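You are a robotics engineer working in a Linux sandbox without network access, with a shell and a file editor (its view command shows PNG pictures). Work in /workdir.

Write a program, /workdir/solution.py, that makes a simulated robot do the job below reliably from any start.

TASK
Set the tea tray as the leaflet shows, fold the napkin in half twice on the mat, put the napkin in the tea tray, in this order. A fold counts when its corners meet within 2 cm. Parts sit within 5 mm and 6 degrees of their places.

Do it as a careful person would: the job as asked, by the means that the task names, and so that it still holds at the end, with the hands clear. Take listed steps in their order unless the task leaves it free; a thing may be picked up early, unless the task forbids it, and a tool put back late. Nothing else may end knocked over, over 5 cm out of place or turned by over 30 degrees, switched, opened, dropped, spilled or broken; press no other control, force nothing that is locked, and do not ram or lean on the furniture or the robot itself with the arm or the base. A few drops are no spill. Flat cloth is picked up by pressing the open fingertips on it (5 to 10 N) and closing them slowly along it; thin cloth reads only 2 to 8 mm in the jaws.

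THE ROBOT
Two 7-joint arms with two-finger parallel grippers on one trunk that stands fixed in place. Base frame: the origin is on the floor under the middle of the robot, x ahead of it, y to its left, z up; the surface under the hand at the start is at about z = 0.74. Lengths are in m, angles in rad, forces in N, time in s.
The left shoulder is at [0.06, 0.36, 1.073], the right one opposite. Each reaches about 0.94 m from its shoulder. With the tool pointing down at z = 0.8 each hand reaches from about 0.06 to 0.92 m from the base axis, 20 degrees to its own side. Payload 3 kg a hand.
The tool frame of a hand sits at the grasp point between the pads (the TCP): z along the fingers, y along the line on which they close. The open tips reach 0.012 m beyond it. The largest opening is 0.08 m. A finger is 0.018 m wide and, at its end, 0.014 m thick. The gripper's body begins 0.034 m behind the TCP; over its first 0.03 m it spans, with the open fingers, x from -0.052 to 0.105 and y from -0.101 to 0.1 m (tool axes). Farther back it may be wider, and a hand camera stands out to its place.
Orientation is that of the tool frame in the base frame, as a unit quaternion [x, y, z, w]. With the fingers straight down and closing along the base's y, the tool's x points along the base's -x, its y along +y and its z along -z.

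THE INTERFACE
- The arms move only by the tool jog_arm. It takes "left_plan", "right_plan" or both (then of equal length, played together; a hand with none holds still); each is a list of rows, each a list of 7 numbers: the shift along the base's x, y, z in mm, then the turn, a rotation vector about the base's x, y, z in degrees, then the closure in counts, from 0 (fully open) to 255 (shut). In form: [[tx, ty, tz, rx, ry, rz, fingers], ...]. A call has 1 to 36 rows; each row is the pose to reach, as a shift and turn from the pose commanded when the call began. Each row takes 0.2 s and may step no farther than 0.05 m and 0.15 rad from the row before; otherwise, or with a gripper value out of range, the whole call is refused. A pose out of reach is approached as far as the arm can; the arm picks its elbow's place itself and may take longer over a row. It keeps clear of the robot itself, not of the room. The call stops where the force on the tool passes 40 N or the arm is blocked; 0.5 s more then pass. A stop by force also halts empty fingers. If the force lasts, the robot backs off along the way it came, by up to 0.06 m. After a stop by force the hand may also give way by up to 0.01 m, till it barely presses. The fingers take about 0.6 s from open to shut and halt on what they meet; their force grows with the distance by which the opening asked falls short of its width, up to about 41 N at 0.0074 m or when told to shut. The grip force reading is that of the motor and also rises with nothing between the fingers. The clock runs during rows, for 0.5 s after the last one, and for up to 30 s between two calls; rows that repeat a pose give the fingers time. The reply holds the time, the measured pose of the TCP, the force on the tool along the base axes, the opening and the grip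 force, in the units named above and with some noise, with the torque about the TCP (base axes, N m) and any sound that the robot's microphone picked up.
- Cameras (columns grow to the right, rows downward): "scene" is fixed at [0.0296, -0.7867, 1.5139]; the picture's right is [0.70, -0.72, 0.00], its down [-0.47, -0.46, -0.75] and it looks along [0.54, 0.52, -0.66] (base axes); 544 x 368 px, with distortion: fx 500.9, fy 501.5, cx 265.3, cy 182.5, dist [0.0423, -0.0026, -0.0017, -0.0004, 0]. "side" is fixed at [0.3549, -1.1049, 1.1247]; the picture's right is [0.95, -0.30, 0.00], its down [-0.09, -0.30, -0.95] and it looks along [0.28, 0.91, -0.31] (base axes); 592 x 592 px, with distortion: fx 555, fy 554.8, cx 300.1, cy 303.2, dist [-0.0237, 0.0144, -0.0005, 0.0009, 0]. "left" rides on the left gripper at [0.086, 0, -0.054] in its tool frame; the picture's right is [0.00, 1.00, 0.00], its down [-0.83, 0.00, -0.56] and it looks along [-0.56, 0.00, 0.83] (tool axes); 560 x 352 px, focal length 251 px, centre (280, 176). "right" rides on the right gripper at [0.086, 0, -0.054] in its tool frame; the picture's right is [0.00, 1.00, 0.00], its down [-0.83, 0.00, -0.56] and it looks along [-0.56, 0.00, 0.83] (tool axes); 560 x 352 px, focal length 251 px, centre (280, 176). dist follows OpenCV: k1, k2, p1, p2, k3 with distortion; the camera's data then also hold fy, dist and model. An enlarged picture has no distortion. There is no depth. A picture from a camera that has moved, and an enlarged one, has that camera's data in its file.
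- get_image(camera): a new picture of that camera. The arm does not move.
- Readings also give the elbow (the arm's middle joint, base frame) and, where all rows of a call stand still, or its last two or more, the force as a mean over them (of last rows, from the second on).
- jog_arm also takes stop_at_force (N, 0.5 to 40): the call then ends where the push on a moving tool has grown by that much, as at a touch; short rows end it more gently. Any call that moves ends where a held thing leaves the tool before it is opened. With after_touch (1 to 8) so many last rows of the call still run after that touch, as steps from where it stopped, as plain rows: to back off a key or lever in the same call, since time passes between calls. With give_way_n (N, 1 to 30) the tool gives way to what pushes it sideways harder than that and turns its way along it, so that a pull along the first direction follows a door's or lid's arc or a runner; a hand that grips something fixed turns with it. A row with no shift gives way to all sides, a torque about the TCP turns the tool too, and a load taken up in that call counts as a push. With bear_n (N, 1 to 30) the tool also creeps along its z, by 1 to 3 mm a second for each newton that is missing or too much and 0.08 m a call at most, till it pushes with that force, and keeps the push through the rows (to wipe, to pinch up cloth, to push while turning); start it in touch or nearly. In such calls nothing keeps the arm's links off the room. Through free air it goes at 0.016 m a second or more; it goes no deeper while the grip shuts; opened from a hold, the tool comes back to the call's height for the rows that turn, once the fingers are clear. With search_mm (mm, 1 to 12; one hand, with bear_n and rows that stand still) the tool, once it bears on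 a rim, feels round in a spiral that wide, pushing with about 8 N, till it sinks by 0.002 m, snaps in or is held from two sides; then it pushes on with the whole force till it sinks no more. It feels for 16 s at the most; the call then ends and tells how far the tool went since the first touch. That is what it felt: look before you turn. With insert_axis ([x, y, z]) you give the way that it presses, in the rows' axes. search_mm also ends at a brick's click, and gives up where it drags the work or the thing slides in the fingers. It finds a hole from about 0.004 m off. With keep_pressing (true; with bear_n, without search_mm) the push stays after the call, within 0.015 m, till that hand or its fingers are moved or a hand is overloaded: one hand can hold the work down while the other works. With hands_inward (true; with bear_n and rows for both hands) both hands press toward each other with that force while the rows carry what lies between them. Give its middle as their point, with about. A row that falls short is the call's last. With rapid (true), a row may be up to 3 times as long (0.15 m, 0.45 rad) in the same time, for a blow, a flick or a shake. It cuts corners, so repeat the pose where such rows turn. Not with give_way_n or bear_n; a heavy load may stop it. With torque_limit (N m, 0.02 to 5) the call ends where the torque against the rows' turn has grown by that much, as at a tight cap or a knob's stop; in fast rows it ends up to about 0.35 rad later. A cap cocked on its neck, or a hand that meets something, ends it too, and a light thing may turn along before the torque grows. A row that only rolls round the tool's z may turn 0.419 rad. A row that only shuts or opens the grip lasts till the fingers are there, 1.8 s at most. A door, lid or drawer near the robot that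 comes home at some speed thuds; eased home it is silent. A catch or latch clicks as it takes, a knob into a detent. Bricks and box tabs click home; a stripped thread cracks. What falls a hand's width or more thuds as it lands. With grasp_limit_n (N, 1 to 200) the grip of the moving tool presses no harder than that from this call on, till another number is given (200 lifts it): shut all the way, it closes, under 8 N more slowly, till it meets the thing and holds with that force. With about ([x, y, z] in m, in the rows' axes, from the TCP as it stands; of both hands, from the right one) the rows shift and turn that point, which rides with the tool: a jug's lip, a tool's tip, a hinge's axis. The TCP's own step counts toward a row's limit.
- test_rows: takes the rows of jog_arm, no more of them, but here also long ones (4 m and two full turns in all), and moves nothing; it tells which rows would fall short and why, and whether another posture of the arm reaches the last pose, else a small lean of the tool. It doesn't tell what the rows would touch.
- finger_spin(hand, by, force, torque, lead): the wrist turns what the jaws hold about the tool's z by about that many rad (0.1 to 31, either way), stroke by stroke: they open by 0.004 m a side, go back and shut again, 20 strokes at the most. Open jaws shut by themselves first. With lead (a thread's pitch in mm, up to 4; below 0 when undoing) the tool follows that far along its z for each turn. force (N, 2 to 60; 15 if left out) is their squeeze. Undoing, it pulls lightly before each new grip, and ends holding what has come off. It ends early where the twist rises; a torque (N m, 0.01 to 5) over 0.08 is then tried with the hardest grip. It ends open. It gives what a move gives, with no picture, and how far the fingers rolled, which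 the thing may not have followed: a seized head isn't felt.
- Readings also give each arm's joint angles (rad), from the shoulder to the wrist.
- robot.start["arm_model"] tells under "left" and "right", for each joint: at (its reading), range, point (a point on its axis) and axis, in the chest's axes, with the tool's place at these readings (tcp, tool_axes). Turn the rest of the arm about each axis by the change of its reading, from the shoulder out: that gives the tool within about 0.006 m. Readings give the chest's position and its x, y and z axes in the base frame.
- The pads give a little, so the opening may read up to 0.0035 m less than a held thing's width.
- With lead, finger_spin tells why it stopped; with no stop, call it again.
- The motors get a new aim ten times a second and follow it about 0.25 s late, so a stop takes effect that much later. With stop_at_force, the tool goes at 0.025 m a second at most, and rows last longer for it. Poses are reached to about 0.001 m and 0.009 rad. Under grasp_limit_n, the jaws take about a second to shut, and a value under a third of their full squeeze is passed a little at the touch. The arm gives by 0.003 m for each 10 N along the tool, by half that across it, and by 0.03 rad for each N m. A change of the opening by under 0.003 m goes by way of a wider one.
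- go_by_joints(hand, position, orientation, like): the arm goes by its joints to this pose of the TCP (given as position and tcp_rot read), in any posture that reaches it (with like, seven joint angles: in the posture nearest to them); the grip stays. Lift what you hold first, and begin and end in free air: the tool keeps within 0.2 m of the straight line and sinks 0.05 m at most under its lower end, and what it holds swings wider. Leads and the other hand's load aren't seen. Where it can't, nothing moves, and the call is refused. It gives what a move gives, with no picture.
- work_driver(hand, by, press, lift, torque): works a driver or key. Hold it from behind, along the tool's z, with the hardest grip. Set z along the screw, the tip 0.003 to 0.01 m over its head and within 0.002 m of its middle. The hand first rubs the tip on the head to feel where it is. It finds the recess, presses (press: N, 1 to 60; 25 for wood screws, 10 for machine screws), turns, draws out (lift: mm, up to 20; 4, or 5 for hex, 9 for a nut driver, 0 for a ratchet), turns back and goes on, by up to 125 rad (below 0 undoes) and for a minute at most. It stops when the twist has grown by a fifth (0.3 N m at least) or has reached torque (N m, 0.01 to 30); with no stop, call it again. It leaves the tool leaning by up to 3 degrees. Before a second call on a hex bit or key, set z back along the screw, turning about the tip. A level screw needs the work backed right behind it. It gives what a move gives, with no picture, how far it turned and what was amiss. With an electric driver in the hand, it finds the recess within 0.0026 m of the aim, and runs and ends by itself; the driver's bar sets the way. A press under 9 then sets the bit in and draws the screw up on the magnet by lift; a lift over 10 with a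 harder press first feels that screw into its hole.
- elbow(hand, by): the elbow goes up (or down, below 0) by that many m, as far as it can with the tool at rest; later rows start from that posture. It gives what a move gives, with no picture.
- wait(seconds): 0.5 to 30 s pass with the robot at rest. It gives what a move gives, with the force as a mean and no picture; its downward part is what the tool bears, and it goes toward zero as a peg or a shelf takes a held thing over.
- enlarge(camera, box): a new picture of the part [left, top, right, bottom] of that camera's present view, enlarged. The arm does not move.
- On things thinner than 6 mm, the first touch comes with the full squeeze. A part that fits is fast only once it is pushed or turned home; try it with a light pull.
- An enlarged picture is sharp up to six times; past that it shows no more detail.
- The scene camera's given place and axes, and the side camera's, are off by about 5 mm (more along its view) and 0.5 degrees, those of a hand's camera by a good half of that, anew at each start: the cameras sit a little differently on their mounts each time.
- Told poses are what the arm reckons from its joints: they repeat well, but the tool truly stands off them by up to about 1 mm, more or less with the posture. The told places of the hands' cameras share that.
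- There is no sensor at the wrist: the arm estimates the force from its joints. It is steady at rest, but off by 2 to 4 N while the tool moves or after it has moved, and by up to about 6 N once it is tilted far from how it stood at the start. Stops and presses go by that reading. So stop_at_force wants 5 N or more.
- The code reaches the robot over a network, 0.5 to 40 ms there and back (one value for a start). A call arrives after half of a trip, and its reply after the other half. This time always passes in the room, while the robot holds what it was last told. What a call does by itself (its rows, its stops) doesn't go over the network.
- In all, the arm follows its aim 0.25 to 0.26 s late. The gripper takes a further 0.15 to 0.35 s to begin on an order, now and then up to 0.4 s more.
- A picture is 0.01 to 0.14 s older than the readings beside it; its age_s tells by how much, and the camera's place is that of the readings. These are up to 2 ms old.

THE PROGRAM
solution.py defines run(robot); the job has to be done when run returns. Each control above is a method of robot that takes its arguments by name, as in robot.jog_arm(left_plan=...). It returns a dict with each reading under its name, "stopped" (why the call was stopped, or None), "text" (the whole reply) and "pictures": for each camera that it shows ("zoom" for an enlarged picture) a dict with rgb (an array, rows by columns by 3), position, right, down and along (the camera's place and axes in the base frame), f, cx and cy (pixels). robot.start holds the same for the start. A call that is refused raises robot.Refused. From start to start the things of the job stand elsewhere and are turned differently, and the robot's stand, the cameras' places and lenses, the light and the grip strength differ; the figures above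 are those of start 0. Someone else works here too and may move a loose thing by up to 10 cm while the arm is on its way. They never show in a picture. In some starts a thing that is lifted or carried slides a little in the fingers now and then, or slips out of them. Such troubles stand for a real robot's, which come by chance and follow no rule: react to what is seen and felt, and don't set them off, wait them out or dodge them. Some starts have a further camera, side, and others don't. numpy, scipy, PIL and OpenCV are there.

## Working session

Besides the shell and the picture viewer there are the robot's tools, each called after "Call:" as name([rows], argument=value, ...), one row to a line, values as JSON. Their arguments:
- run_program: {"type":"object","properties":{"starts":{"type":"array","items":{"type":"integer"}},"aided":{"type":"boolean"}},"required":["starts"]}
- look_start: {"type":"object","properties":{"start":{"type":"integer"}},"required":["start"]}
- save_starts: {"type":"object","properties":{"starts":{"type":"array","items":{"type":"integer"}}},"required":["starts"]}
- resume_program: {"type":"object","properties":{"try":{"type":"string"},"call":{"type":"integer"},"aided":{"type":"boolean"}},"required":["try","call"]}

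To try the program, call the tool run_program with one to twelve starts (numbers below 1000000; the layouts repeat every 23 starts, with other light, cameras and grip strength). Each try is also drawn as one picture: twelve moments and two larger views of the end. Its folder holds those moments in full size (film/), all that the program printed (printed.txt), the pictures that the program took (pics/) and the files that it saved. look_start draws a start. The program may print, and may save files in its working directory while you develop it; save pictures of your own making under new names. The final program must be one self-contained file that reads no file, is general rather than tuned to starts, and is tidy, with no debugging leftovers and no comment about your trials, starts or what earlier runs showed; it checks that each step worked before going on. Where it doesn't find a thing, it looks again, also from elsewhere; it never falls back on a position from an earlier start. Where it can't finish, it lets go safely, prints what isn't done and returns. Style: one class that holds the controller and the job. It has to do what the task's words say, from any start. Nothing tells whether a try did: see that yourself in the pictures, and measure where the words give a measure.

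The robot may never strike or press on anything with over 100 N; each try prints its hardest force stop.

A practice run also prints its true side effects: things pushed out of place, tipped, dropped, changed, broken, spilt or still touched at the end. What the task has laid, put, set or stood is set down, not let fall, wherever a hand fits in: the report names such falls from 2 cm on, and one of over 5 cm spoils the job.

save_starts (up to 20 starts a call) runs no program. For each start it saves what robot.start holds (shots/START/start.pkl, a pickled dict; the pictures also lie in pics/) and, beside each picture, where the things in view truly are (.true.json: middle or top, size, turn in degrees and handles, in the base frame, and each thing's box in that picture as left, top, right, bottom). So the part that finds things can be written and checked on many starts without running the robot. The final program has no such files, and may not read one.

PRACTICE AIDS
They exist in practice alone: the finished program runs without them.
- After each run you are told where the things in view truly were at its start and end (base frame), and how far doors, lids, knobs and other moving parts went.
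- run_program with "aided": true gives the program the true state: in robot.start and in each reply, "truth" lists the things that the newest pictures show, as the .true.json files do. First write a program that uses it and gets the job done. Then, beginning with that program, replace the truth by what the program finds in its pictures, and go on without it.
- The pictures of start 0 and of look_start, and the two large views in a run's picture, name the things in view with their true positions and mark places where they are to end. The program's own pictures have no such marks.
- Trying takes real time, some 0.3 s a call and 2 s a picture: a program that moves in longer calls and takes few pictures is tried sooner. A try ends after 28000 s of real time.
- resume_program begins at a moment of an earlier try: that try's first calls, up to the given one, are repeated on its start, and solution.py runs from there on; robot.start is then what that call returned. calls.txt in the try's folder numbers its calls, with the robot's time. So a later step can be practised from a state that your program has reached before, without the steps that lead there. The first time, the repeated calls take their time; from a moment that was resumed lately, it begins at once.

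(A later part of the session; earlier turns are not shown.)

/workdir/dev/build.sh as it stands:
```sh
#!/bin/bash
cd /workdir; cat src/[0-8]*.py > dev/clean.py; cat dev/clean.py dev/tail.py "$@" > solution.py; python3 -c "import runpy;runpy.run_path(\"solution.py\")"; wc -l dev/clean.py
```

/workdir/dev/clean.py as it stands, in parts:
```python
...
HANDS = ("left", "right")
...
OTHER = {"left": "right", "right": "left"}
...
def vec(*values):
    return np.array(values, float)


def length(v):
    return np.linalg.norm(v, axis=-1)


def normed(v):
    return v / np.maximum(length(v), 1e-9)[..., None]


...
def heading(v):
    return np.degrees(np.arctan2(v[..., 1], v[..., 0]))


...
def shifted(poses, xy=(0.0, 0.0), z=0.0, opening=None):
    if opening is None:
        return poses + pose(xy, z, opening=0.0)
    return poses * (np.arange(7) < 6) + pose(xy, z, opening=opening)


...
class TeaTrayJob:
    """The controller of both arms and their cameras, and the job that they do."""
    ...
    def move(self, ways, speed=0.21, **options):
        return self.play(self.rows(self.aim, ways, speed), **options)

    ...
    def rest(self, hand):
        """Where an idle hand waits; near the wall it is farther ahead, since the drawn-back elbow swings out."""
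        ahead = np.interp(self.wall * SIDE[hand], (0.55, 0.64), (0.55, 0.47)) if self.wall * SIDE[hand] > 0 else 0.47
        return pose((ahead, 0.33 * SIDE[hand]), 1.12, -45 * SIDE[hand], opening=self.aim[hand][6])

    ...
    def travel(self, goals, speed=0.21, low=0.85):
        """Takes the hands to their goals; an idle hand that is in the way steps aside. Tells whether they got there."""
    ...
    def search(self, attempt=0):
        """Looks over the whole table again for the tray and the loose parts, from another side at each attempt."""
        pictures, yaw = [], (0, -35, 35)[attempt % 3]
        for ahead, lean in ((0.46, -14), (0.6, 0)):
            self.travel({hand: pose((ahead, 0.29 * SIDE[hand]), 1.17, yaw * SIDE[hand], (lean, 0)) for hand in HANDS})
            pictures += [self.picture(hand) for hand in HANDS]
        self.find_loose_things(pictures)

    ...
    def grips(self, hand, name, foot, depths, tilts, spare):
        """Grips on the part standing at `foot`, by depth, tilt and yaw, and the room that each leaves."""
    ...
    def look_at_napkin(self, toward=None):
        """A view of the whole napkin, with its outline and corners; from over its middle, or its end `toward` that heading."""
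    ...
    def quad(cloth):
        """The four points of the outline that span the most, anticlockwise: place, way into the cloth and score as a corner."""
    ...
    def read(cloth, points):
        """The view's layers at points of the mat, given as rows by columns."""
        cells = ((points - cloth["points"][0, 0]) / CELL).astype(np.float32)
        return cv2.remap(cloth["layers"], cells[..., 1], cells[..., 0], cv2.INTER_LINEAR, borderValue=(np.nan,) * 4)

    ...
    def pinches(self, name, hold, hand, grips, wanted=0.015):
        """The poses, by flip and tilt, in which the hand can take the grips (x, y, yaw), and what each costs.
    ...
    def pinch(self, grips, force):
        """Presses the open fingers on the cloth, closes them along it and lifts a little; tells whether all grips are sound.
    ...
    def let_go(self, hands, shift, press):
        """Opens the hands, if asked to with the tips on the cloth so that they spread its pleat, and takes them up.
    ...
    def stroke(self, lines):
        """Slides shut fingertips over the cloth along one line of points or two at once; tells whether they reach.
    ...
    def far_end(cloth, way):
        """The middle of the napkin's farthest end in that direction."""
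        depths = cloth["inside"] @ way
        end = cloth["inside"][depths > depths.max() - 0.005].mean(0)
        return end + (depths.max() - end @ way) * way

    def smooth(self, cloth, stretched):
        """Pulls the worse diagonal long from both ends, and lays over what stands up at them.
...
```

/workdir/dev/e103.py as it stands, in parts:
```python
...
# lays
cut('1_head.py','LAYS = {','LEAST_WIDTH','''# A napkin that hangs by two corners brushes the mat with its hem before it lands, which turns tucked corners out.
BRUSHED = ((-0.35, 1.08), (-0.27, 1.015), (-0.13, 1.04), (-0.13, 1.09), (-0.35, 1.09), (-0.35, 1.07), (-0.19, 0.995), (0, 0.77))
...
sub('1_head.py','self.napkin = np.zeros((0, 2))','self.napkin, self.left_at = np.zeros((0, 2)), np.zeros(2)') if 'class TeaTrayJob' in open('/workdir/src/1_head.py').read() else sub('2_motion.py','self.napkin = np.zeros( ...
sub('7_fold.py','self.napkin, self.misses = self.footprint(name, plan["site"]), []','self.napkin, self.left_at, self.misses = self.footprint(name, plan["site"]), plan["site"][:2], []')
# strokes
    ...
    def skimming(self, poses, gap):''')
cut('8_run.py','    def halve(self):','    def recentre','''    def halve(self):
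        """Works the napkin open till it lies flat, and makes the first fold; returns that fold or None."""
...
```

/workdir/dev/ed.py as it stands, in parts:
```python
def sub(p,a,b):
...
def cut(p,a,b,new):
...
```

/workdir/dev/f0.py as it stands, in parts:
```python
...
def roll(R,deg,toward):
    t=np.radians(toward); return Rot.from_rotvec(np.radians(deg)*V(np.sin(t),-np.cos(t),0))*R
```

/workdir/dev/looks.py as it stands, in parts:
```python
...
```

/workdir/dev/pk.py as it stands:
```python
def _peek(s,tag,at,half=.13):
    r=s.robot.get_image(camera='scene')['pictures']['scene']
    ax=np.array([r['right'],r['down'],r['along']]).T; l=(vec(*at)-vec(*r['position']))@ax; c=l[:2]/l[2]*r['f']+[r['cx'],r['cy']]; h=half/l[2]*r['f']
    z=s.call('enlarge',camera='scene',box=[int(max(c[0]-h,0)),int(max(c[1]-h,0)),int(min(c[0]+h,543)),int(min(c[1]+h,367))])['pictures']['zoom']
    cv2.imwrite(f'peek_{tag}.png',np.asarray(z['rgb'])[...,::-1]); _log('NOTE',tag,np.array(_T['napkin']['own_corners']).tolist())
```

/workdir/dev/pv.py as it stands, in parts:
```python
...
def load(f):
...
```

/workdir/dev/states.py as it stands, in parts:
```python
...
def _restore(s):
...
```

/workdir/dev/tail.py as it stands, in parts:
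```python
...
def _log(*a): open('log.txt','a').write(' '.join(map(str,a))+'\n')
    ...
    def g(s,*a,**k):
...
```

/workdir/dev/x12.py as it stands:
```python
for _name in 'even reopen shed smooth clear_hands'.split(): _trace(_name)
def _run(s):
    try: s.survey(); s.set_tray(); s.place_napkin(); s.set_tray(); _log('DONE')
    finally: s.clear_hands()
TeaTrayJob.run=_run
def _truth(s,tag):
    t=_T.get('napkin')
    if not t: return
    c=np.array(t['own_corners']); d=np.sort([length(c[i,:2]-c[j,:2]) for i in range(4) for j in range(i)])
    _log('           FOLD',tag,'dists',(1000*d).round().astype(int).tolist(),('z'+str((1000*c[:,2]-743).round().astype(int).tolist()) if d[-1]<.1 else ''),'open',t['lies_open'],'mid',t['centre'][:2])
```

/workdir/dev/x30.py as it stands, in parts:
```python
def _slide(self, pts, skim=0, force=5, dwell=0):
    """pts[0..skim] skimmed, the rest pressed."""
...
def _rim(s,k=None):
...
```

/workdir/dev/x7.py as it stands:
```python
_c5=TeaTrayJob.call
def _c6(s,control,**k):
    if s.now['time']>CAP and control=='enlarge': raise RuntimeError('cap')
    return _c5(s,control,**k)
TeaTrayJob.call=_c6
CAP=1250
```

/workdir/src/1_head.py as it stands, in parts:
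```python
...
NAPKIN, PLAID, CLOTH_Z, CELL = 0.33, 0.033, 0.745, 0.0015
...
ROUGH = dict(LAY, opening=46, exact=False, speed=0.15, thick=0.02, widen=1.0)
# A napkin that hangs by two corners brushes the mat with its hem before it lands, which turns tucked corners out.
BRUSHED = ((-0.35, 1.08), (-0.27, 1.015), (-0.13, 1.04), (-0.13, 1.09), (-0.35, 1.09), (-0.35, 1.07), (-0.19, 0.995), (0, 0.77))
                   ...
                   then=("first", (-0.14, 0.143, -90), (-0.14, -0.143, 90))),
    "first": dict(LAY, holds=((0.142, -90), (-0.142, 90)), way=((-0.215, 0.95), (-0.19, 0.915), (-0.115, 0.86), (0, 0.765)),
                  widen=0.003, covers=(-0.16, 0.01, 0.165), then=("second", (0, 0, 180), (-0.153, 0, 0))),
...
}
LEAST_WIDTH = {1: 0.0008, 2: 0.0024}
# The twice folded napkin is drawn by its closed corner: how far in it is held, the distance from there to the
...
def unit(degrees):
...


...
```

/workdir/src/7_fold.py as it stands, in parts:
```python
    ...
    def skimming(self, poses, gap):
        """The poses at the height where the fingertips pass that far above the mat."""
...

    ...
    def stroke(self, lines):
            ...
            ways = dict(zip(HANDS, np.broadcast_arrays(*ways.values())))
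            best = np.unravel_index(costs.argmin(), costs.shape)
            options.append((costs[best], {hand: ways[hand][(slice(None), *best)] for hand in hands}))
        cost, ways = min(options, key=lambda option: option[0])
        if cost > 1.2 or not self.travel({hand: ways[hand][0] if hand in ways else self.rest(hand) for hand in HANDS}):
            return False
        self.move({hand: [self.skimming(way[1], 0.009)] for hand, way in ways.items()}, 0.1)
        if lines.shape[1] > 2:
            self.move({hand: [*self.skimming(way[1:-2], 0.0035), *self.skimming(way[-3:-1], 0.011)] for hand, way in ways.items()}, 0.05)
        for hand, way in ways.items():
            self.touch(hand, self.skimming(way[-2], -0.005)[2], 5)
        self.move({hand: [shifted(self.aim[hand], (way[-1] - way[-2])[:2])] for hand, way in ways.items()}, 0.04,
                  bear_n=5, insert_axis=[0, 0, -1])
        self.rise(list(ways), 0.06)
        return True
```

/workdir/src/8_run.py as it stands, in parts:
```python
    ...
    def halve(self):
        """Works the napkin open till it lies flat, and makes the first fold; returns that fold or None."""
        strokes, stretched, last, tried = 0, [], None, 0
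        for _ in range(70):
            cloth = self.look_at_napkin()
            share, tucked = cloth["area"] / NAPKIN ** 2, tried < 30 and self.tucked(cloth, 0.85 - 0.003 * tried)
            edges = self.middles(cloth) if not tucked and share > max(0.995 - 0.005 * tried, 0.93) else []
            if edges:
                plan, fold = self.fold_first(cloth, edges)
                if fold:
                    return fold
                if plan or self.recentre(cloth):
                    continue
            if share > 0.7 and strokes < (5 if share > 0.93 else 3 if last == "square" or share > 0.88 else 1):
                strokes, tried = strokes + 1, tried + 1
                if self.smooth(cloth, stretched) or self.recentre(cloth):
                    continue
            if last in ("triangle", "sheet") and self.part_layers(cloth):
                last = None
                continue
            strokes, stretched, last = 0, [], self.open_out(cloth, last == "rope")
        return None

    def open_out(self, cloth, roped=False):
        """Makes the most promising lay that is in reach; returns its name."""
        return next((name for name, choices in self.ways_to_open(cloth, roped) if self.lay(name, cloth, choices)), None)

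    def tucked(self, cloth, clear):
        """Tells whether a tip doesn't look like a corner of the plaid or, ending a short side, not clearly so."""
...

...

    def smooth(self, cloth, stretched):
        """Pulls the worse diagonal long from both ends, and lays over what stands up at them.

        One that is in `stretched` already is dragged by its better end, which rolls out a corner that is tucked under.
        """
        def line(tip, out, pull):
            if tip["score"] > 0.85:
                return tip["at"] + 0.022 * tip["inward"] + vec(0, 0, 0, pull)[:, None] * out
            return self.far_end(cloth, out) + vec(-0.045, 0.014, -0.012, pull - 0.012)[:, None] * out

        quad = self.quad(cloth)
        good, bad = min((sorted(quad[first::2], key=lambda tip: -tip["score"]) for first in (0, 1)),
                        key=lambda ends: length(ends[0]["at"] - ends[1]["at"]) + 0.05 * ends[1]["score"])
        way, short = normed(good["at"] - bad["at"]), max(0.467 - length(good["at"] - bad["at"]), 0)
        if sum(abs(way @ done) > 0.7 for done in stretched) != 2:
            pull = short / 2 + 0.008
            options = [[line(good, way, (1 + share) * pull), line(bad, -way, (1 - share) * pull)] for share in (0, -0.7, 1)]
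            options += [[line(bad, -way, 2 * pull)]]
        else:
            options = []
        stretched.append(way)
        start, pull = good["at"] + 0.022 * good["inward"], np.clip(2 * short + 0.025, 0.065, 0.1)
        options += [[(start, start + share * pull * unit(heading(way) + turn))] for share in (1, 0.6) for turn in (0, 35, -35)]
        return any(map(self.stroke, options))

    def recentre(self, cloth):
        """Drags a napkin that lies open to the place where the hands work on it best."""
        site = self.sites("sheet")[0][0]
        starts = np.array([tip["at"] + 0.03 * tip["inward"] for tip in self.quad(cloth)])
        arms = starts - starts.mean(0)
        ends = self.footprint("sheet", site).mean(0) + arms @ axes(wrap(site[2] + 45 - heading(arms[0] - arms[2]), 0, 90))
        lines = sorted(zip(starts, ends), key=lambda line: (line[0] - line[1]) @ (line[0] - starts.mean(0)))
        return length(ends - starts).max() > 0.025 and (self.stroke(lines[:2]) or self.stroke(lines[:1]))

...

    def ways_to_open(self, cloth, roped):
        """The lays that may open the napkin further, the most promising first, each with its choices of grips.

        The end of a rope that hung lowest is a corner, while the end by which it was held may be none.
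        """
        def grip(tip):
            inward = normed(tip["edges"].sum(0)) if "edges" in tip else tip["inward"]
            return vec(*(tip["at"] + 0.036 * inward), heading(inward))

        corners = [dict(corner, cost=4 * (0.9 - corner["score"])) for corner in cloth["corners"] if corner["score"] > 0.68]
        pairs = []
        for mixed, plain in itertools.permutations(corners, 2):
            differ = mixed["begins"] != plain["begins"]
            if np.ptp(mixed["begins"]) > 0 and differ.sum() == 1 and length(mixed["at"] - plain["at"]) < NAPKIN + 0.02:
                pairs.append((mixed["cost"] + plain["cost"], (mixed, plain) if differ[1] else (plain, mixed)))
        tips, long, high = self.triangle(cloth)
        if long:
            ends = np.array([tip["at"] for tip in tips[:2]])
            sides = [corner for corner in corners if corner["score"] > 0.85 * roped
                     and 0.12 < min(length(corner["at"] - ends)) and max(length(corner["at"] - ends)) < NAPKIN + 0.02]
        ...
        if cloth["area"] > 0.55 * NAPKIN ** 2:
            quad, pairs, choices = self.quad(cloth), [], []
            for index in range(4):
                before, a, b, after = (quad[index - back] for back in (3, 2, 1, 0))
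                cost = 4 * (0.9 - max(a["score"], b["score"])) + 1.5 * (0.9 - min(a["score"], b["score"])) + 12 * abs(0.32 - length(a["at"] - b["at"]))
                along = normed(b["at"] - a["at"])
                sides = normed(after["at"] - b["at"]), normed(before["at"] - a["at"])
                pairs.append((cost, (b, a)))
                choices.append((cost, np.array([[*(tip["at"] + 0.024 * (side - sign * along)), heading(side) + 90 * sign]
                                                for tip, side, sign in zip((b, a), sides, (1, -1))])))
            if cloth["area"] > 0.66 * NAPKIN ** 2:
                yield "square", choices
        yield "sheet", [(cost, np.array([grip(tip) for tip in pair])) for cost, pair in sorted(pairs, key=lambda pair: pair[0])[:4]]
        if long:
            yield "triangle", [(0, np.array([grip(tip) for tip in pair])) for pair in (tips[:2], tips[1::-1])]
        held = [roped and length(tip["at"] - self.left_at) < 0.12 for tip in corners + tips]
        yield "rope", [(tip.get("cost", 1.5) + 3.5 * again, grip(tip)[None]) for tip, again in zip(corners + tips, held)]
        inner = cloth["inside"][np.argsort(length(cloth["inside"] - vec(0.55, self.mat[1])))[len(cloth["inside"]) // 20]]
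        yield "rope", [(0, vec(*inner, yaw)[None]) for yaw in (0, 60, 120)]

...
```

View /workdir/dev/a.png

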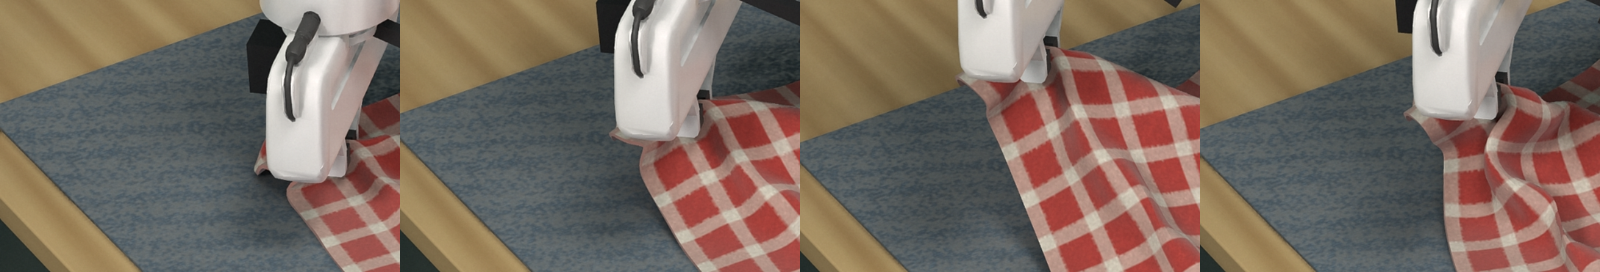

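```bash
cd /workdir/dev; cat > x32.py <<'E'
def _see(s):
    c=s.look_at_napkin(); C=np.array(_T['napkin']['own_corners'])
    _log('NOTE z',(1000*C[:,2]-743).round(),'sides',(1000*length(C[:,:2]-np.roll(C,1,0)[:,:2])).round(),'diag',(1000*length(C[:2,:2]-C[2:,:2])).round()); return c
def _run(s):
    tag=_restore(s); c=_see(s); q=s.quad(c); k=int(np.argmin([x['score'] for x in q])); out=normed(q[k]['at']-q[k-2]['at'])
    rim=s.far_end(c,out); at=rim-.07*out; o=[]
    for h in HANDS:
        P,C=s.pinches('square',0,h,vec(*at,heading(out)+90)); o.append((C.min(),h,P.reshape(-1,7)[C.argmin()]))
    _,h,down=min(o,key=lambda o:o[0]); _log('NOTE',h,down)
    s.travel({h:shifted(down,z=.07),OTHER[h]:s.rest(OTHER[h])})
    ok=s.pinch({h:dict(down=down,sweep=vec(0,0),bare=False,layers=1,thick=.02)},7); _log('NOTE pinch',ok)
    for t,(d,z) in zip('abcde',((.015,.81),(.04,.85),(.035,.82),(.005,.80),(-.02,.77))):
        s.move({h:[shifted(down,d*out,z-down[2],0)]},.08); _peek(s,t,vec(*(rim-.02*out),.79),.1)
    s.let_go([h],vec(0,0),True); c=_see(s); s.smooth(c,[]); _see(s)
TeaTrayJob.run=_run
CAP=6000
E
cd ..; dev/build.sh dev/c1.py dev/x12.py dev/x7.py dev/states.py dev/pk.py dev/x32.py
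```

```text
1975 dev/clean.py
```

Call:
resume_program(try="100_start54", call=197, aided=true)

```text
start 54: the program ran to its end; ended at 434 s after 36 calls; force stops 0; side effects: none; picture: runs/104_start54/film.png
truly, at the start (base frame, m): tea tray middle [0.728, 0.393, 0.751], turned -45.0 degrees; tea caddy middle [0.607, -0.414, 0.776], turned -32.0 degrees; sugar tin middle [0.874, -0.491, 0.767], turned 142.0 degrees; milk powder tin middle [0.726, -0.421, 0.765], turned -179.0 degrees; enamel cup middle [0.675, -0.512, 0.771], turned -76.0 degrees; napkin middle [0.714, -0.093, 0.761], its own corners [[0.746, -0.165, 0.747], [0.746, -0.072, 0.744], [0.695, -0.044, 0.787], [0.662, -0.191, 0.744]], 28% lying open; mat top [0.73, -0.095, 0.743], turned 90.0 degrees; tea tray top [0.701, 0.42, 0.746], turned -45.0 degrees; tea tray leaflet middle [0.388, 0.068, 0.873], turned 92.0 degrees
truly, at the end (base frame, m): tea tray middle [0.728, 0.393, 0.751], turned -45.0 degrees; tea caddy middle [0.872, 0.389, 0.782], turned -32.0 degrees; sugar tin middle [0.827, 0.342, 0.773], turned 120.0 degrees; milk powder tin middle [0.781, 0.296, 0.771], turned -179.0 degrees; enamel cup middle [0.735, 0.248, 0.777], turned -78.0 degrees; napkin middle [0.698, -0.078, 0.744], its own corners [[0.842, 0.079, 0.744], [0.538, 0.096, 0.743], [0.535, -0.215, 0.744], [0.835, -0.224, 0.745]], 87% lying open; mat top [0.73, -0.095, 0.743], turned 90.0 degrees; tea tray top [0.701, 0.42, 0.746], turned -45.0 degrees; tea tray leaflet middle [0.388, 0.068, 0.873], turned 92.0 degrees
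```

```bash
cd /workdir/dev; grep -E 'LOOK|NOTE|stopped|Error' ../runs/104_start54/log.txt | sed -E 's/\[\[.*\], (\[[^]]*\])\]/\1/' | cut -c1-150; python3 looks.py 104 3 54; python3 - <<'E'
import cv2,numpy as np
ims=[cv2.imread(f'/workdir/runs/104_start54/peek_{t}.png') for t in 'abcde']
a=cv2.imread('a.png'); w=a.shape[1]//5
ims=[cv2.resize(i,(w,w*2//3)) for i in ims]; t=np.hstack(ims)
cv2.imwrite('a.png',np.vstack([t,a[:,:t.shape[1]]]))
E
```

```text
 386.5 #199   LOOK p1 area 1.00 0.97 0.95 0.89 0.65 [314 327 328 334] [459 463]
NOTE z [ 1. -2. -2.  1.] sides [317. 329. 328. 315.] diag [459. 453.]
NOTE right [ 0.7661 -0.1413  0.758  45.6255  0.      0.     40.    ]
NOTE pinch True
NOTE a [0.771, -0.156, 0.754]
NOTE b [0.787, -0.17, 0.794]
NOTE c [0.783, -0.169, 0.764]
NOTE d [0.776, -0.159, 0.755]
NOTE e [0.772, -0.155, 0.75]
 415.7 #219   LOOK p2 area 0.84 0.98 0.96 0.96 0.58 [276 329 331 230] [444 366]
NOTE z [1. 0. 1. 4.] sides [250. 329. 330. 241.] diag [443. 350.]
 434.1 #228   LOOK p3 area 0.90 0.92 0.86 0.91 0.66 [307 304 313 335] [427 463]
NOTE z [1. 0. 1. 2.] sides [303. 304. 311. 300.] diag [425. 437.]
```

View /workdir/dev/a.png

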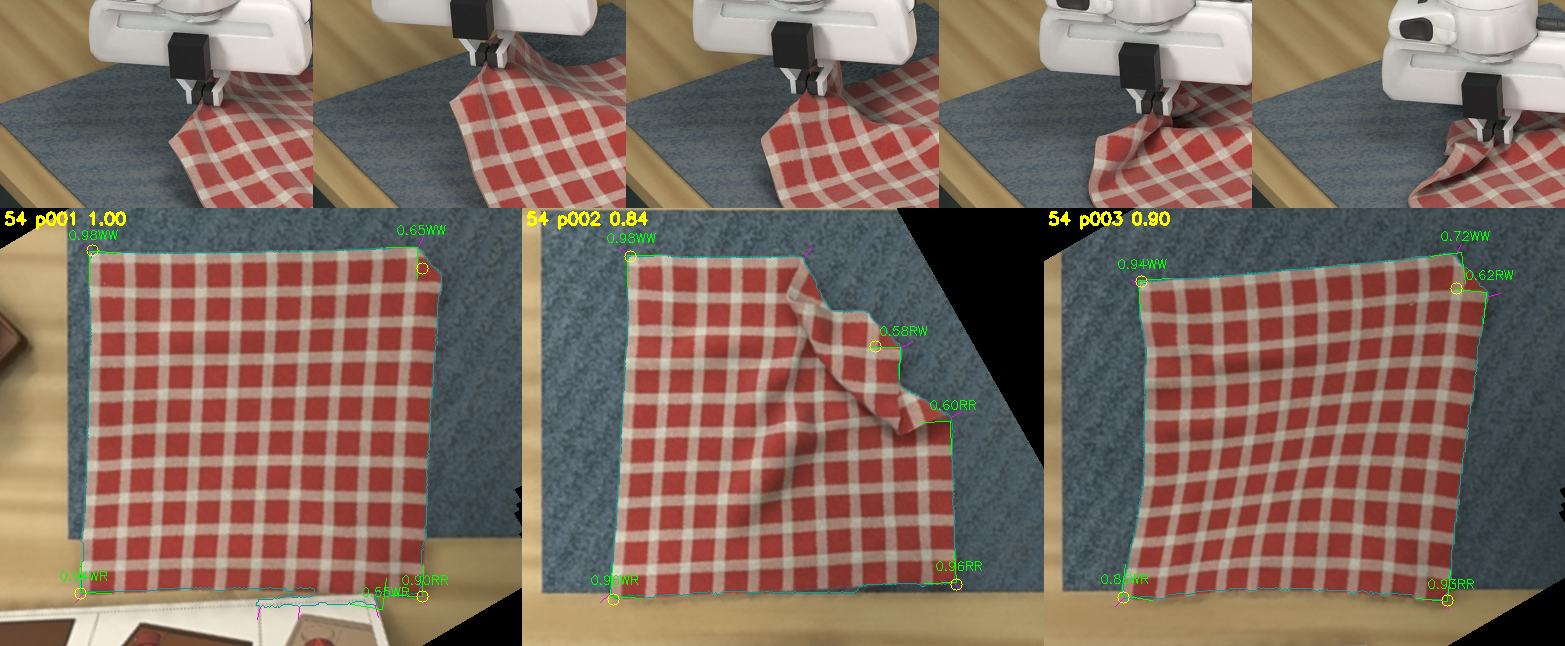

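```bash
cd /workdir/dev; cat flap2.py | cut -c1-260
```

```text
from looks import *
import re,os
for d in sorted(glob.glob('/workdir/runs/098_*')+glob.glob('/workdir/runs/100_*')):
    log=open(d+'/log.txt').read().split('\n'); last=None; held=set(); C=None; out=[]
    for l in log:
        m=re.search(r'PLAN (sheet|square|rope|triangle|first) cost \S+ site \[(.*?)\](.*)',l)
        if m and 'NOPLAN' not in l and C is not None:
            G=np.array([[float(x) for x in g.split()] for g in re.findall(r'[lr] \[(.*?)\]',m.group(3))]); last=m.group(1); held={int(length(C[:,:2]-g).argmin()) for g in G}
            if last in('sheet','square'): out.append(f"\n   {last}{sorted(held)} y{float(m.group(2).split(',')[2]):.0f}")
        m=re.search(r'LOOK p(\d+) area (\S+)',l)
        if m:
            f=glob.glob(d+f'/p{int(m.group(1)):03d}_*.pkl')[0]; T=pickle.load(open(f,'rb'))[2]; C=np.array(T['napkin']['own_corners'])
            if last in('sheet','square') and float(m.group(2))>.9:
                J,p,t,cl,im=view(f); q=J.quad(cl); s=''
                for k in range(4):
                    o=normed(C[k,:2]-C[:,:2].mean(0)); dep=(cl['inside'][length(cl['inside']-C[k,:2])<.07]@o).max()-C[k,:2]@o if (length(cl['inside']-C[k,:2])<.07).any() else 0
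                    sc=min(q,key=lambda x:length(x['tip']-C[k,:2]))['score']
                    if dep>.003 or sc<.7: z=1000*C[k,2]-743; s+=f"{k}{'H' if k in held else 'T'}{'u' if z<3 else 'o'}{1000*dep:.0f}"+','
                out.append(s[:-1] or '.')
    print(d[-11:],' '.join(out),flush=True)
```

```bash
cd /workdir/dev; cat > flap3.py <<'E'
import re,glob,pickle,sys,numpy as np
L=lambda v:np.linalg.norm(v,axis=-1)
for d in sorted(sum((glob.glob(f'/workdir/runs/{r}_*') for r in sys.argv[1:]),[])):
    C=None; out=[]; n=0
    for l in open(d+'/log.txt'):
        m=re.search(r'PLAN (sheet|square|rope|triangle) cost \S+ site \[(.*?)\](.*)',l)
        if m and 'NOPLAN' not in l and C is not None:
            G=np.array([[float(x) for x in g.split()] for g in re.findall(r'[lr] \[(.*?)\]',m.group(3))])
            out.append(m[1][:2]+':'+'+'.join(f"{L(C[:,:2]-g).argmin()}@{1000*L(C[:,:2]-g).min():.0f}" for g in G))
        if re.search(r' part_layers \[',l): out.append('pl')
        m=re.search(r'LOOK p(\d+) area (\S+)',l)
        if m:
            f=glob.glob(d+f'/p{int(m.group(1)):03d}_*.pkl')[0]; C=np.array(pickle.load(open(f,'rb'))[2]['napkin']['own_corners'])
            if float(m[2])>.9: break
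    print(d[-11:].strip('/'),*out[:9])
E
python3 flap3.py 098 100
```

```text
098_start0 ro:3@34 tr:3@28+1@36 ro:1@33 tr:1@28+3@39 sh:3@52+2@25 pl sq:3@33+2@36
098_start1 ro:2@36 tr:0@39+2@34 sh:3@26+0@54 pl sh:1@36+0@30
098_start13 ro:3@34 sh:2@35+1@23 pl ro:3@38 ro:2@83 ro:1@49 ro:2@46 sh:0@32+3@32 pl
098_start17 ro:3@35 tr:1@35+3@34 sh:0@35+1@27
098_start2 ro:2@31 sh:3@35+2@30 pl ro:2@46 sh:3@30+2@58 pl sh:1@41+0@38
098_start21 ro:3@33 tr:1@37+3@17 sh:0@14+1@37 pl sh:2@37+1@29 pl sh:2@37+1@32
098_start3 ro:3@35 tr:1@35+3@54 sh:2@28+1@27
098_start4 sh:3@37+2@35 pl ro:3@41 ro:3@43 ro:3@42 sh:3@43+2@35 pl ro:3@43 tr:1@33+3@31
098_start5 ro:2@80 ro:0@36 ro:3@15 ro:0@31 tr:0@40+2@23 sh:1@30+0@60
098_start6
098_start8 ro:3@32 tr:1@37+3@31 sh:0@34+1@25
098_start9 ro:2@39 tr:2@34+0@37 sh:1@23+2@35
100_start46 ro:3@34 tr:3@32+1@35 sh:1@32+2@30 pl ro:2@33 ro:2@23 tr:2@26+0@35 sh:0@45+3@19
100_start47
100_start48
100_start49 ro:3@37 sh:2@77+3@31 pl sh:2@33+1@55 pl sq:3@59+2@36
100_start50
100_start52 ro:2@39 tr:2@34+0@39 sh:1@33+2@36 pl sh:0@37+1@39 pl ro:0@36 sh:3@35+0@26
100_start54 ro:3@36 tr:1@35+3@36 sh:0@30+1@31
100_start55 ro:2@39 tr:2@34+0@39 sh:1@34+2@36
100_start56 ro:3@33 sh:1@33+0@81 pl ro:1@56 ro:1@55 ro:0@51 ro:0@65 ro:2@29 ro:3@108
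100_start58 ro:2@34 ro:3@67 ro:0@32 ro:3@35 ro:3@24 sh:1@28+2@33 pl sq:0@26+1@34
100_start63 ro:3@34 sh:1@41+2@34 pl ro:3@33 sh:3@34+0@33 pl sh:3@55+0@30 pl sh:3@29+0@40
100_start65 sh:3@37+2@36 pl sq:1@33+0@35
```

```bash
cd /workdir/dev; cat > e105.py <<'E'
from ed import *
cut('1_head.py','# A napkin that hangs by two','    "first":','''SQUARE = dict(ROUGH, holds=((0.117, -90), (-0.117, 90)), way=((-0.35, 1.08), (-0.235, 1.0), (0, 0.77)), press=True, opening=40,
              widen=0.006, covers=(-0.3, 0.025, 0.165), speed=0.12, then=("first", (-0.14, 0.143, -90), (-0.14, -0.143, 90)))
LAYS = {
    "rope": dict(ROUGH, holds=((0, 180),), way=((-0.42, 1.18), (-0.33, 1.07), (-0.04, 0.79), (0, 0.77)),
                 covers=(-0.41, 0.05, 0.07), then=("triangle", (0, 0, 180), (-0.35, 0, 0))),
    "triangle": dict(ROUGH, holds=((0.163, -90), (-0.163, 90)), way=((-0.27, 1.01), (-0.2, 0.94), (0, 0.77)),
                     covers=(-0.22, 0.01, 0.21), then=("sheet", (-0.22, 0, 0), (0, 0.163, -90))),
    "sheet": dict(ROUGH, holds=((0.112, -135), (-0.112, 135)), way=((-0.33, 1.07), (-0.215, 0.99), (0, 0.77)),
                  press=True, covers=(-0.28, 0.045, 0.165), then=("first", (-0.115, 0.143, -90), (-0.115, -0.143, 90))),
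    "square": SQUARE,
    "turn": SQUARE,
''')
sub('1_head.py','''LEAST_WIDTH = ''','''# A corner that is squeezed in the jaws keeps a crease, so the napkin is held this far in from it.
CORNER_DEPTH = 0.058
LEAST_WIDTH = ''')
sub('7_fold.py','''            self.move({hand: [*self.skimming(way[1:-2], 0.0035), *self.skimming(way[-3:-1], 0.011)] for hand, way in ways.items()}, 0.05)
''','''            self.move({hand: [*self.skimming(way[1:-2], 0.0035), self.skimming(way[-3], 0.0005)] for hand, way in ways.items()}, 0.05)
            self.move({hand: self.skimming(way[-3:-1], 0.013) for hand, way in ways.items()}, 0.1)
''')
sub('8_run.py','0.036 * inward','CORNER_DEPTH * inward')
sub('8_run.py','0.024 * (side - sign * along)','0.024 * side - 0.045 * sign * along')
sub('8_run.py','''            if cloth["area"] > 0.66 * NAPKIN ** 2:
''','''            if cloth["area"] > 0.93 * NAPKIN ** 2 and last != "turn" and self.tucked(cloth, 0.75):
                yield "turn", [(cost, grips[::-1]) for cost, grips in choices]
            if cloth["area"] > 0.66 * NAPKIN ** 2:
''')
sub('8_run.py','def ways_to_open(self, cloth, roped):','def ways_to_open(self, cloth, last):')
sub('8_run.py','''        The end of a rope that hung lowest is a corner, while the end by which it was held may be none.
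''','''        The end of a rope that hung lowest is a corner, while the end by which it was held may be none.
        A napkin that lies flat but for a corner that stays tucked under is turned over.
''')
sub('8_run.py','''        pairs = []
        for mixed''','''        pairs, roped = [], last == "rope"
        for mixed''')
sub('8_run.py','self.open_out(cloth, last == "rope")','self.open_out(cloth, last)')
sub('8_run.py','def open_out(self, cloth, roped=False):','def open_out(self, cloth, last=None):')
sub('8_run.py','self.ways_to_open(cloth, roped)','self.ways_to_open(cloth, last)')
sub('8_run.py','3 if last == "square" or share > 0.88 else 1','3 if last in ("square", "turn") or share > 0.88 else 1')
cut('8_run.py','    def smooth(self','    def recentre','''    def smooth(self, cloth, stretched):
        """Pulls the worse diagonal long from both ends, and lays over what stands up at them.

        One that has been `stretched` once is dragged by its better end, which rolls out a corner that is tucked under.
        """
        def line(tip, out, pull):
            if tip["score"] > 0.85:
                return tip["at"] + 0.022 * tip["inward"] + vec(0, 0, 0, pull)[:, None] * out
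            return self.far_end(cloth, out) + vec(-0.045, 0.012, -0.03, pull - 0.03)[:, None] * out

        quad = self.quad(cloth)
        good, bad = min((sorted(quad[first::2], key=lambda tip: -tip["score"]) for first in (0, 1)),
                        key=lambda ends: length(ends[0]["at"] - ends[1]["at"]) + 0.05 * ends[1]["score"])
        way, blunt = normed(good["at"] - bad["at"]), bad["score"] < 0.75
        short = max(0.467 - np.ptp(cloth["inside"] @ way) - 0.012 * blunt, 0)
        options = []
        if sum(abs(way @ done) > 0.7 for done in stretched) != (2 if short < 0.03 else 1):
            options = [[line(good, way, share * short + 0.005), line(bad, -way, (1 - share) * short + 0.005)]
                       for share in ((0, 0.5, 1) if blunt else (0.5, 0, 1))] + [[line(bad, -way, short + 0.008)]]
        stretched.append(way)
        start, pull = good["at"] + 0.022 * good["inward"], np.clip(2 * short + 0.025, 0.05, 0.1)
        options += [[(start, start + share * pull * unit(heading(way) + turn))] for share in (1, 0.6) for turn in (0, 35, -35)]
        return any(map(self.stroke, options))

''')
E
python3 e105.py; cat > x33.py <<'E'
def _see(s):
    c=s.look_at_napkin(); C=np.array(_T['napkin']['own_corners'])
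    _log('NOTE z',(1000*C[:,2]-743).round(),'sides',(1000*length(C[:,:2]-np.roll(C,1,0)[:,:2])).round(),'diag',(1000*length(C[:2,:2]-C[2:,:2])).round()); return c
def _run(s):
    tag=_restore(s); c=_see(s); st=[]; s.open_out(c); c=_see(s)
    for i in range(4): s.smooth(c,st); c=_see(s)
TeaTrayJob.run=_run
CAP=6000
E
cd ..; dev/build.sh dev/c1.py dev/x12.py dev/x7.py dev/states.py dev/pk.py dev/x33.py
```

```text
1979 dev/clean.py
```

Call:
resume_program(try="100_start54", call=197, aided=true)

```text
start 54: the program ran to its end; ended at 485 s after 56 calls; force stops 1, the hardest at 40 N; side effects: none; picture: runs/105_start54/film.png
truly, at the start (base frame, m): tea tray middle [0.728, 0.393, 0.751], turned -45.0 degrees; tea caddy middle [0.607, -0.414, 0.776], turned -32.0 degrees; sugar tin middle [0.874, -0.491, 0.767], turned 142.0 degrees; milk powder tin middle [0.726, -0.421, 0.765], turned -179.0 degrees; enamel cup middle [0.675, -0.512, 0.771], turned -76.0 degrees; napkin middle [0.714, -0.093, 0.761], its own corners [[0.746, -0.165, 0.747], [0.746, -0.072, 0.744], [0.695, -0.044, 0.787], [0.662, -0.191, 0.744]], 28% lying open; mat top [0.73, -0.095, 0.743], turned 90.0 degrees; tea tray top [0.701, 0.42, 0.746], turned -45.0 degrees; tea tray leaflet middle [0.388, 0.068, 0.873], turned 92.0 degrees
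truly, at the end (base frame, m): tea tray middle [0.728, 0.393, 0.751], turned -45.0 degrees; tea caddy middle [0.872, 0.389, 0.782], turned -32.0 degrees; sugar tin middle [0.827, 0.342, 0.773], turned 120.0 degrees; milk powder tin middle [0.781, 0.296, 0.771], turned -179.0 degrees; enamel cup middle [0.735, 0.248, 0.777], turned -78.0 degrees; napkin middle [0.704, -0.054, 0.744], its own corners [[0.588, 0.101, 0.746], [0.86, 0.124, 0.747], [0.873, -0.212, 0.749], [0.582, -0.216, 0.745]], 89% lying open; mat top [0.73, -0.095, 0.743], turned 90.0 degrees; tea tray top [0.701, 0.42, 0.746], turned -45.0 degrees; tea tray leaflet middle [0.387, 0.068, 0.873], turned 92.0 degrees
```

```bash
cd /workdir/dev; grep -E 'LOOK|NOTE|stopped|Error|PLAN|pinch F|stroke F' ../runs/105_start54/log.txt | cut -c1-150; python3 looks.py 105 3 54
```

```text
 386.5 #199   LOOK p1 area 1.00 0.97 0.95 0.89 0.65 [315 327 328 335] [459 464]
NOTE z [ 1. -2. -2.  1.] sides [317. 329. 328. 315.] diag [459. 453.]
           PLAN turn cost 0.47 site [0.5528, -0.0636, 180.1352] r [ 0.8   -0.136] 91>90 t0 L32 l [0.796 0.09 ] -92>-90 t11 L44
              . l[0.5557, 0.0563, 0.7565] F[1.2, -0.6, 0.3] w0.0098 g0.0 r[0.5541, -0.1827, 0.7578] F[-2.1, 1.3, 0.3] w0.0099 g0.8 stopped in row 2 (l
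 420.9 #215   LOOK p4 area 0.87 0.96 0.90 0.77 0.94 [329 306 324 260] [438 426]
NOTE z [17.  3.  6.  3.] sides [303. 306. 328. 245.] diag [425. 410.]
 437.9 #225   LOOK p5 area 0.93 0.97 0.96 0.40 0.93 [333 334 337 267] [420 476]
NOTE z [6. 4. 5. 5.] sides [311. 335. 336. 261.] diag [477. 394.]
 457.9 #236   LOOK p6 area 0.93 0.97 0.72 0.40 0.96 [337 311 333 301] [455 453]
NOTE z [2. 4. 7. 2.] sides [319. 271. 335. 292.] diag [422. 441.]
 473.6 #246   LOOK p7 area 0.93 0.98 0.71 0.40 0.96 [337 303 334 300] [454 448]
NOTE z [4. 4. 7. 2.] sides [320. 273. 337. 291.] diag [424. 441.]
          -> stroke False
 485.2 #253   LOOK p8 area 0.93 0.97 0.69 0.57 0.95 [338 302 338 298] [456 448]
NOTE z [3. 4. 6. 2.] sides [317. 273. 336. 291.] diag [423. 439.]
```

View /workdir/dev/a.png

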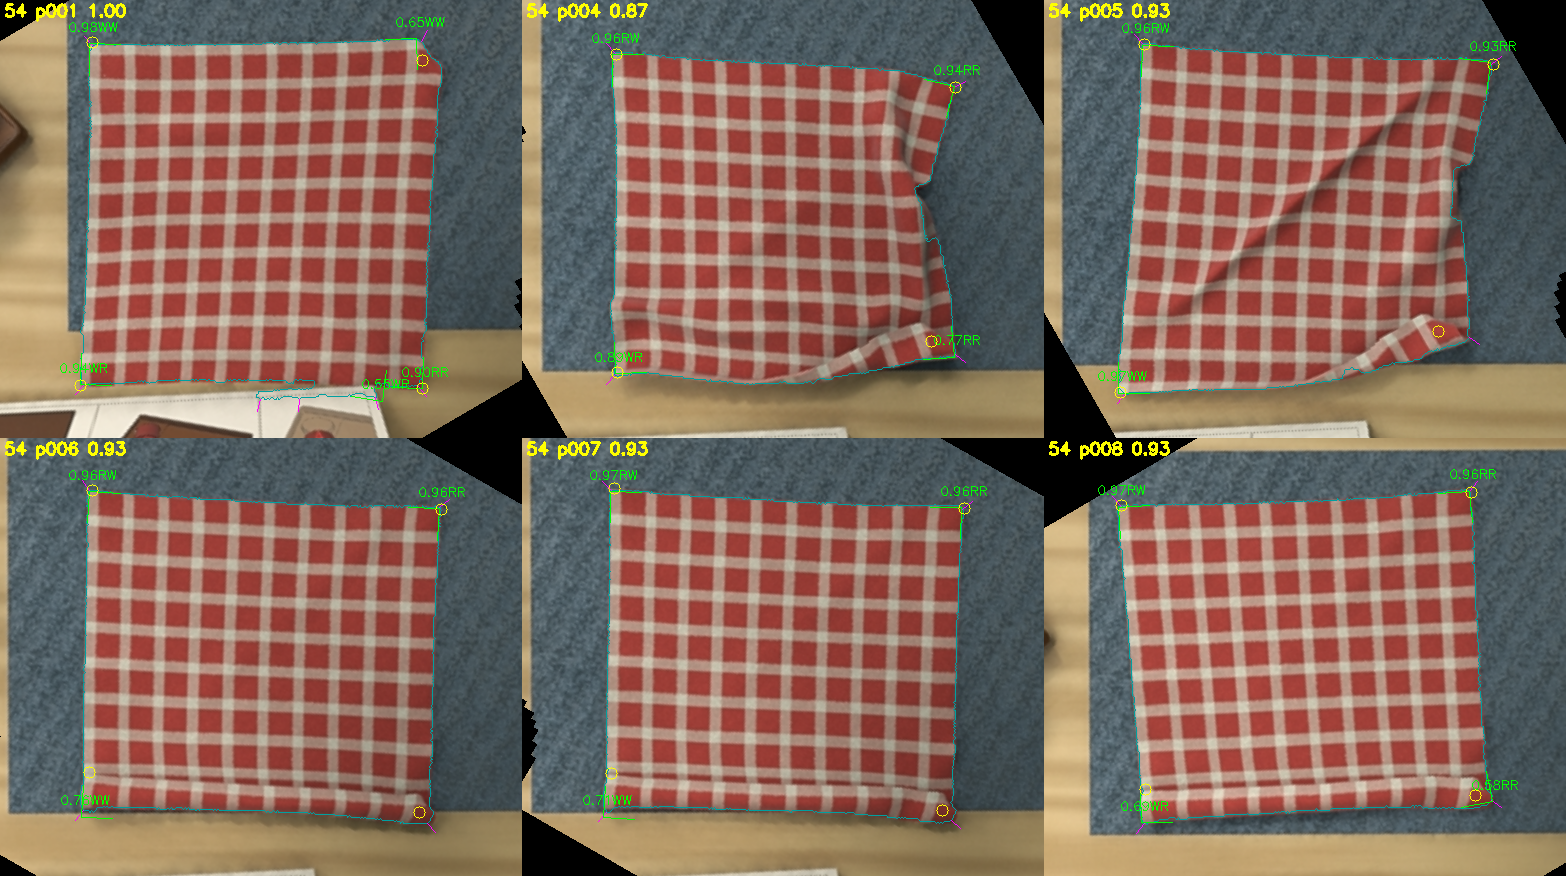

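```bash
cd /workdir/dev; grep -B3 -A2 'stopped in' ../runs/105_start54/log.txt | cut -c1-260 | head -8; python3 - <<'E'
s=open('/workdir/dev/x30.py').read(); s=s[:s.index('def _run(s)')]
s+='''def _run(s):
    tag=_restore(s); rim,out=_rim(s)
    for d in (.036,.027,.021):
        _slide(s,[rim-d*out,rim-(d+.03)*out]); r2,_=_rim(s,rim)
        s.stroke([(rim-(d+.04)*out,rim-(d+.008)*out)]); rim,out=_rim(s,rim)
TeaTrayJob.run=_run
CAP=6000
'''
open('/workdir/dev/x34.py','w').write(s)
E
cd ..; dev/build.sh dev/c1.py dev/x12.py dev/x7.py dev/states.py dev/pk.py dev/x34.py
```

```text
              . l[0.7979, 0.0888, 0.7579] F[0.9, -5.3, 7.0] w0.0078 g25.2 r[0.8007, -0.1349, 0.7568] F[-2.3, 1.5, 6.4] w0.0019 g27.5 
          -> pinch True
 413.2 #209   let_go [[right, left], [-0.0, -0.0], True] 
              . l[0.5557, 0.0563, 0.7565] F[1.2, -0.6, 0.3] w0.0098 g0.0 r[0.5541, -0.1827, 0.7578] F[-2.1, 1.3, 0.3] w0.0099 g0.8 stopped in row 2 (left hand): the force on the tool passed its limit at 40 N (the readings are from after the stop); the commande
        -> lay <plan True>
          pic p004_look right 
1979 dev/clean.py
```

Call:
resume_program(try="100_start54", call=197, aided=true)

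```text
start 54: the program ran to its end; ended at 465 s after 46 calls; force stops 0; side effects: none; picture: runs/106_start54/film.png
truly, at the start (base frame, m): tea tray middle [0.728, 0.393, 0.751], turned -45.0 degrees; tea caddy middle [0.607, -0.414, 0.776], turned -32.0 degrees; sugar tin middle [0.874, -0.491, 0.767], turned 142.0 degrees; milk powder tin middle [0.726, -0.421, 0.765], turned -179.0 degrees; enamel cup middle [0.675, -0.512, 0.771], turned -76.0 degrees; napkin middle [0.714, -0.093, 0.761], its own corners [[0.746, -0.165, 0.747], [0.746, -0.072, 0.744], [0.695, -0.044, 0.787], [0.662, -0.191, 0.744]], 28% lying open; mat top [0.73, -0.095, 0.743], turned 90.0 degrees; tea tray top [0.701, 0.42, 0.746], turned -45.0 degrees; tea tray leaflet middle [0.388, 0.068, 0.873], turned 92.0 degrees
truly, at the end (base frame, m): tea tray middle [0.728, 0.393, 0.751], turned -45.0 degrees; tea caddy middle [0.872, 0.389, 0.782], turned -32.0 degrees; sugar tin middle [0.827, 0.342, 0.773], turned 120.0 degrees; milk powder tin middle [0.781, 0.296, 0.771], turned -179.0 degrees; enamel cup middle [0.735, 0.248, 0.777], turned -78.0 degrees; napkin middle [0.688, -0.061, 0.745], its own corners [[0.844, 0.103, 0.744], [0.525, 0.106, 0.742], [0.521, -0.217, 0.742], [0.802, -0.172, 0.745]], 90% lying open; mat top [0.73, -0.095, 0.743], turned 90.0 degrees; tea tray top [0.701, 0.42, 0.746], turned -45.0 degrees; tea tray leaflet middle [0.388, 0.068, 0.873], turned 92.0 degrees
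```

```bash
cd /workdir/dev; grep -E 'NOTE rim|stopped|Error' ../runs/106_start54/log.txt | cut -c1-150; python3 looks.py 106 4 54; python3 -c "
import cv2;a=cv2.imread('a.png');cv2.imwrite('a.png',cv2.resize(a,None,fx=.85,fy=.85,interpolation=cv2.INTER_AREA))"
```

```text
NOTE rim [ 0.8143 -0.1917] score 0.4 true [-12.  -3.] z 1 sides [315. 317. 453.]
NOTE rim [ 0.7957 -0.1704] score 0.4 true [-11.  -3.] z 1 sides [298. 298. 425.]
NOTE rim [ 0.8075 -0.1954] score 0.4 true [-21.   4.] z 6 sides [294. 299. 419.]
NOTE rim [ 0.8051 -0.1673] score 0.4 true [-15.  -9.] z 1 sides [287. 285. 403.]
NOTE rim [ 0.8104 -0.1825] score 0.4 true [-22.  -4.] z 3 sides [279. 282. 392.]
NOTE rim [ 0.8235 -0.1372] score 0.6 true [-20. -44.] z 2 sides [268. 269. 371.]
NOTE rim [ 0.8139 -0.1867] score 0.4 true [-19.   2.] z 2 sides [285. 278. 392.]
```

View /workdir/dev/a.png

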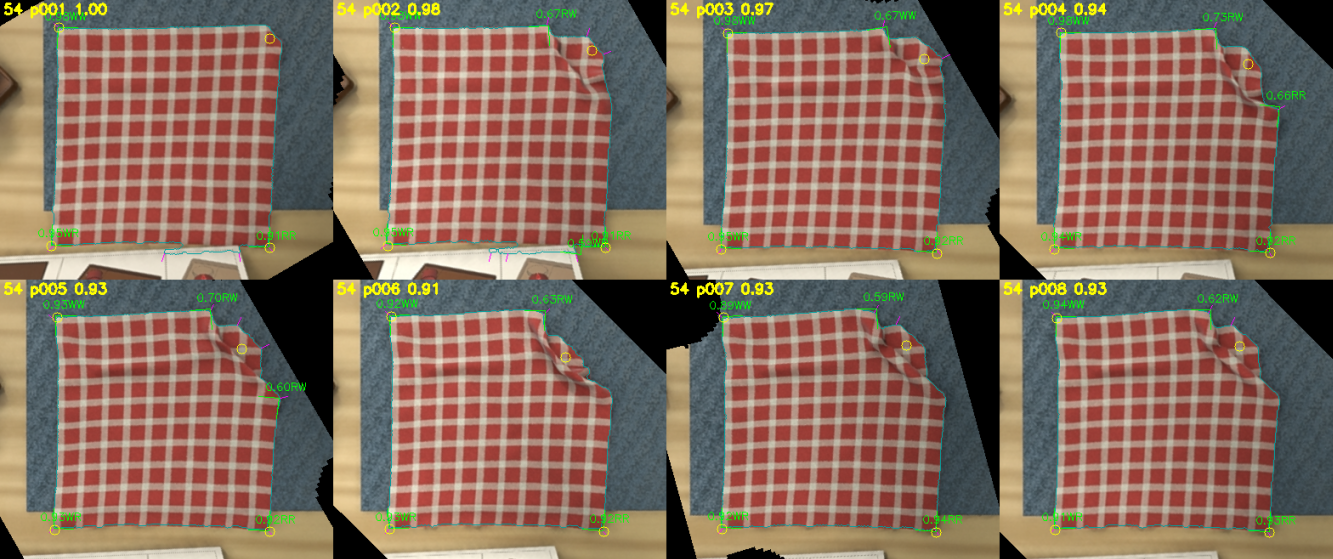

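```bash
cd /workdir/dev; python3 - <<'E'
s=open('/workdir/dev/x30.py').read(); s=s[:s.index('def _run(s)')]
s+='''def _run(s):
    tag=_restore(s); rim,out=_rim(s); _log('NOTE mat',s.mat,s.mat_half)
    a=rim-.04*out; go=vec(-.02,-.19); _log('NOTE',s.stroke([(a,a+go)])); rim,out=_rim(s,rim+go)
    for k in range(2):
        c=s.look_at_napkin(); a=rim+vec(-.04,.24); _log('NOTE',s.stroke([(a,a+vec(0,.06))])); rim,out=_rim(s,rim+vec(0,.05))
TeaTrayJob.run=_run
CAP=6000
'''
open('/workdir/dev/x34.py','w').write(s)
E
cd ..; dev/build.sh dev/c1.py dev/x12.py dev/x7.py dev/states.py dev/pk.py dev/x34.py
```

```text
1979 dev/clean.py
```

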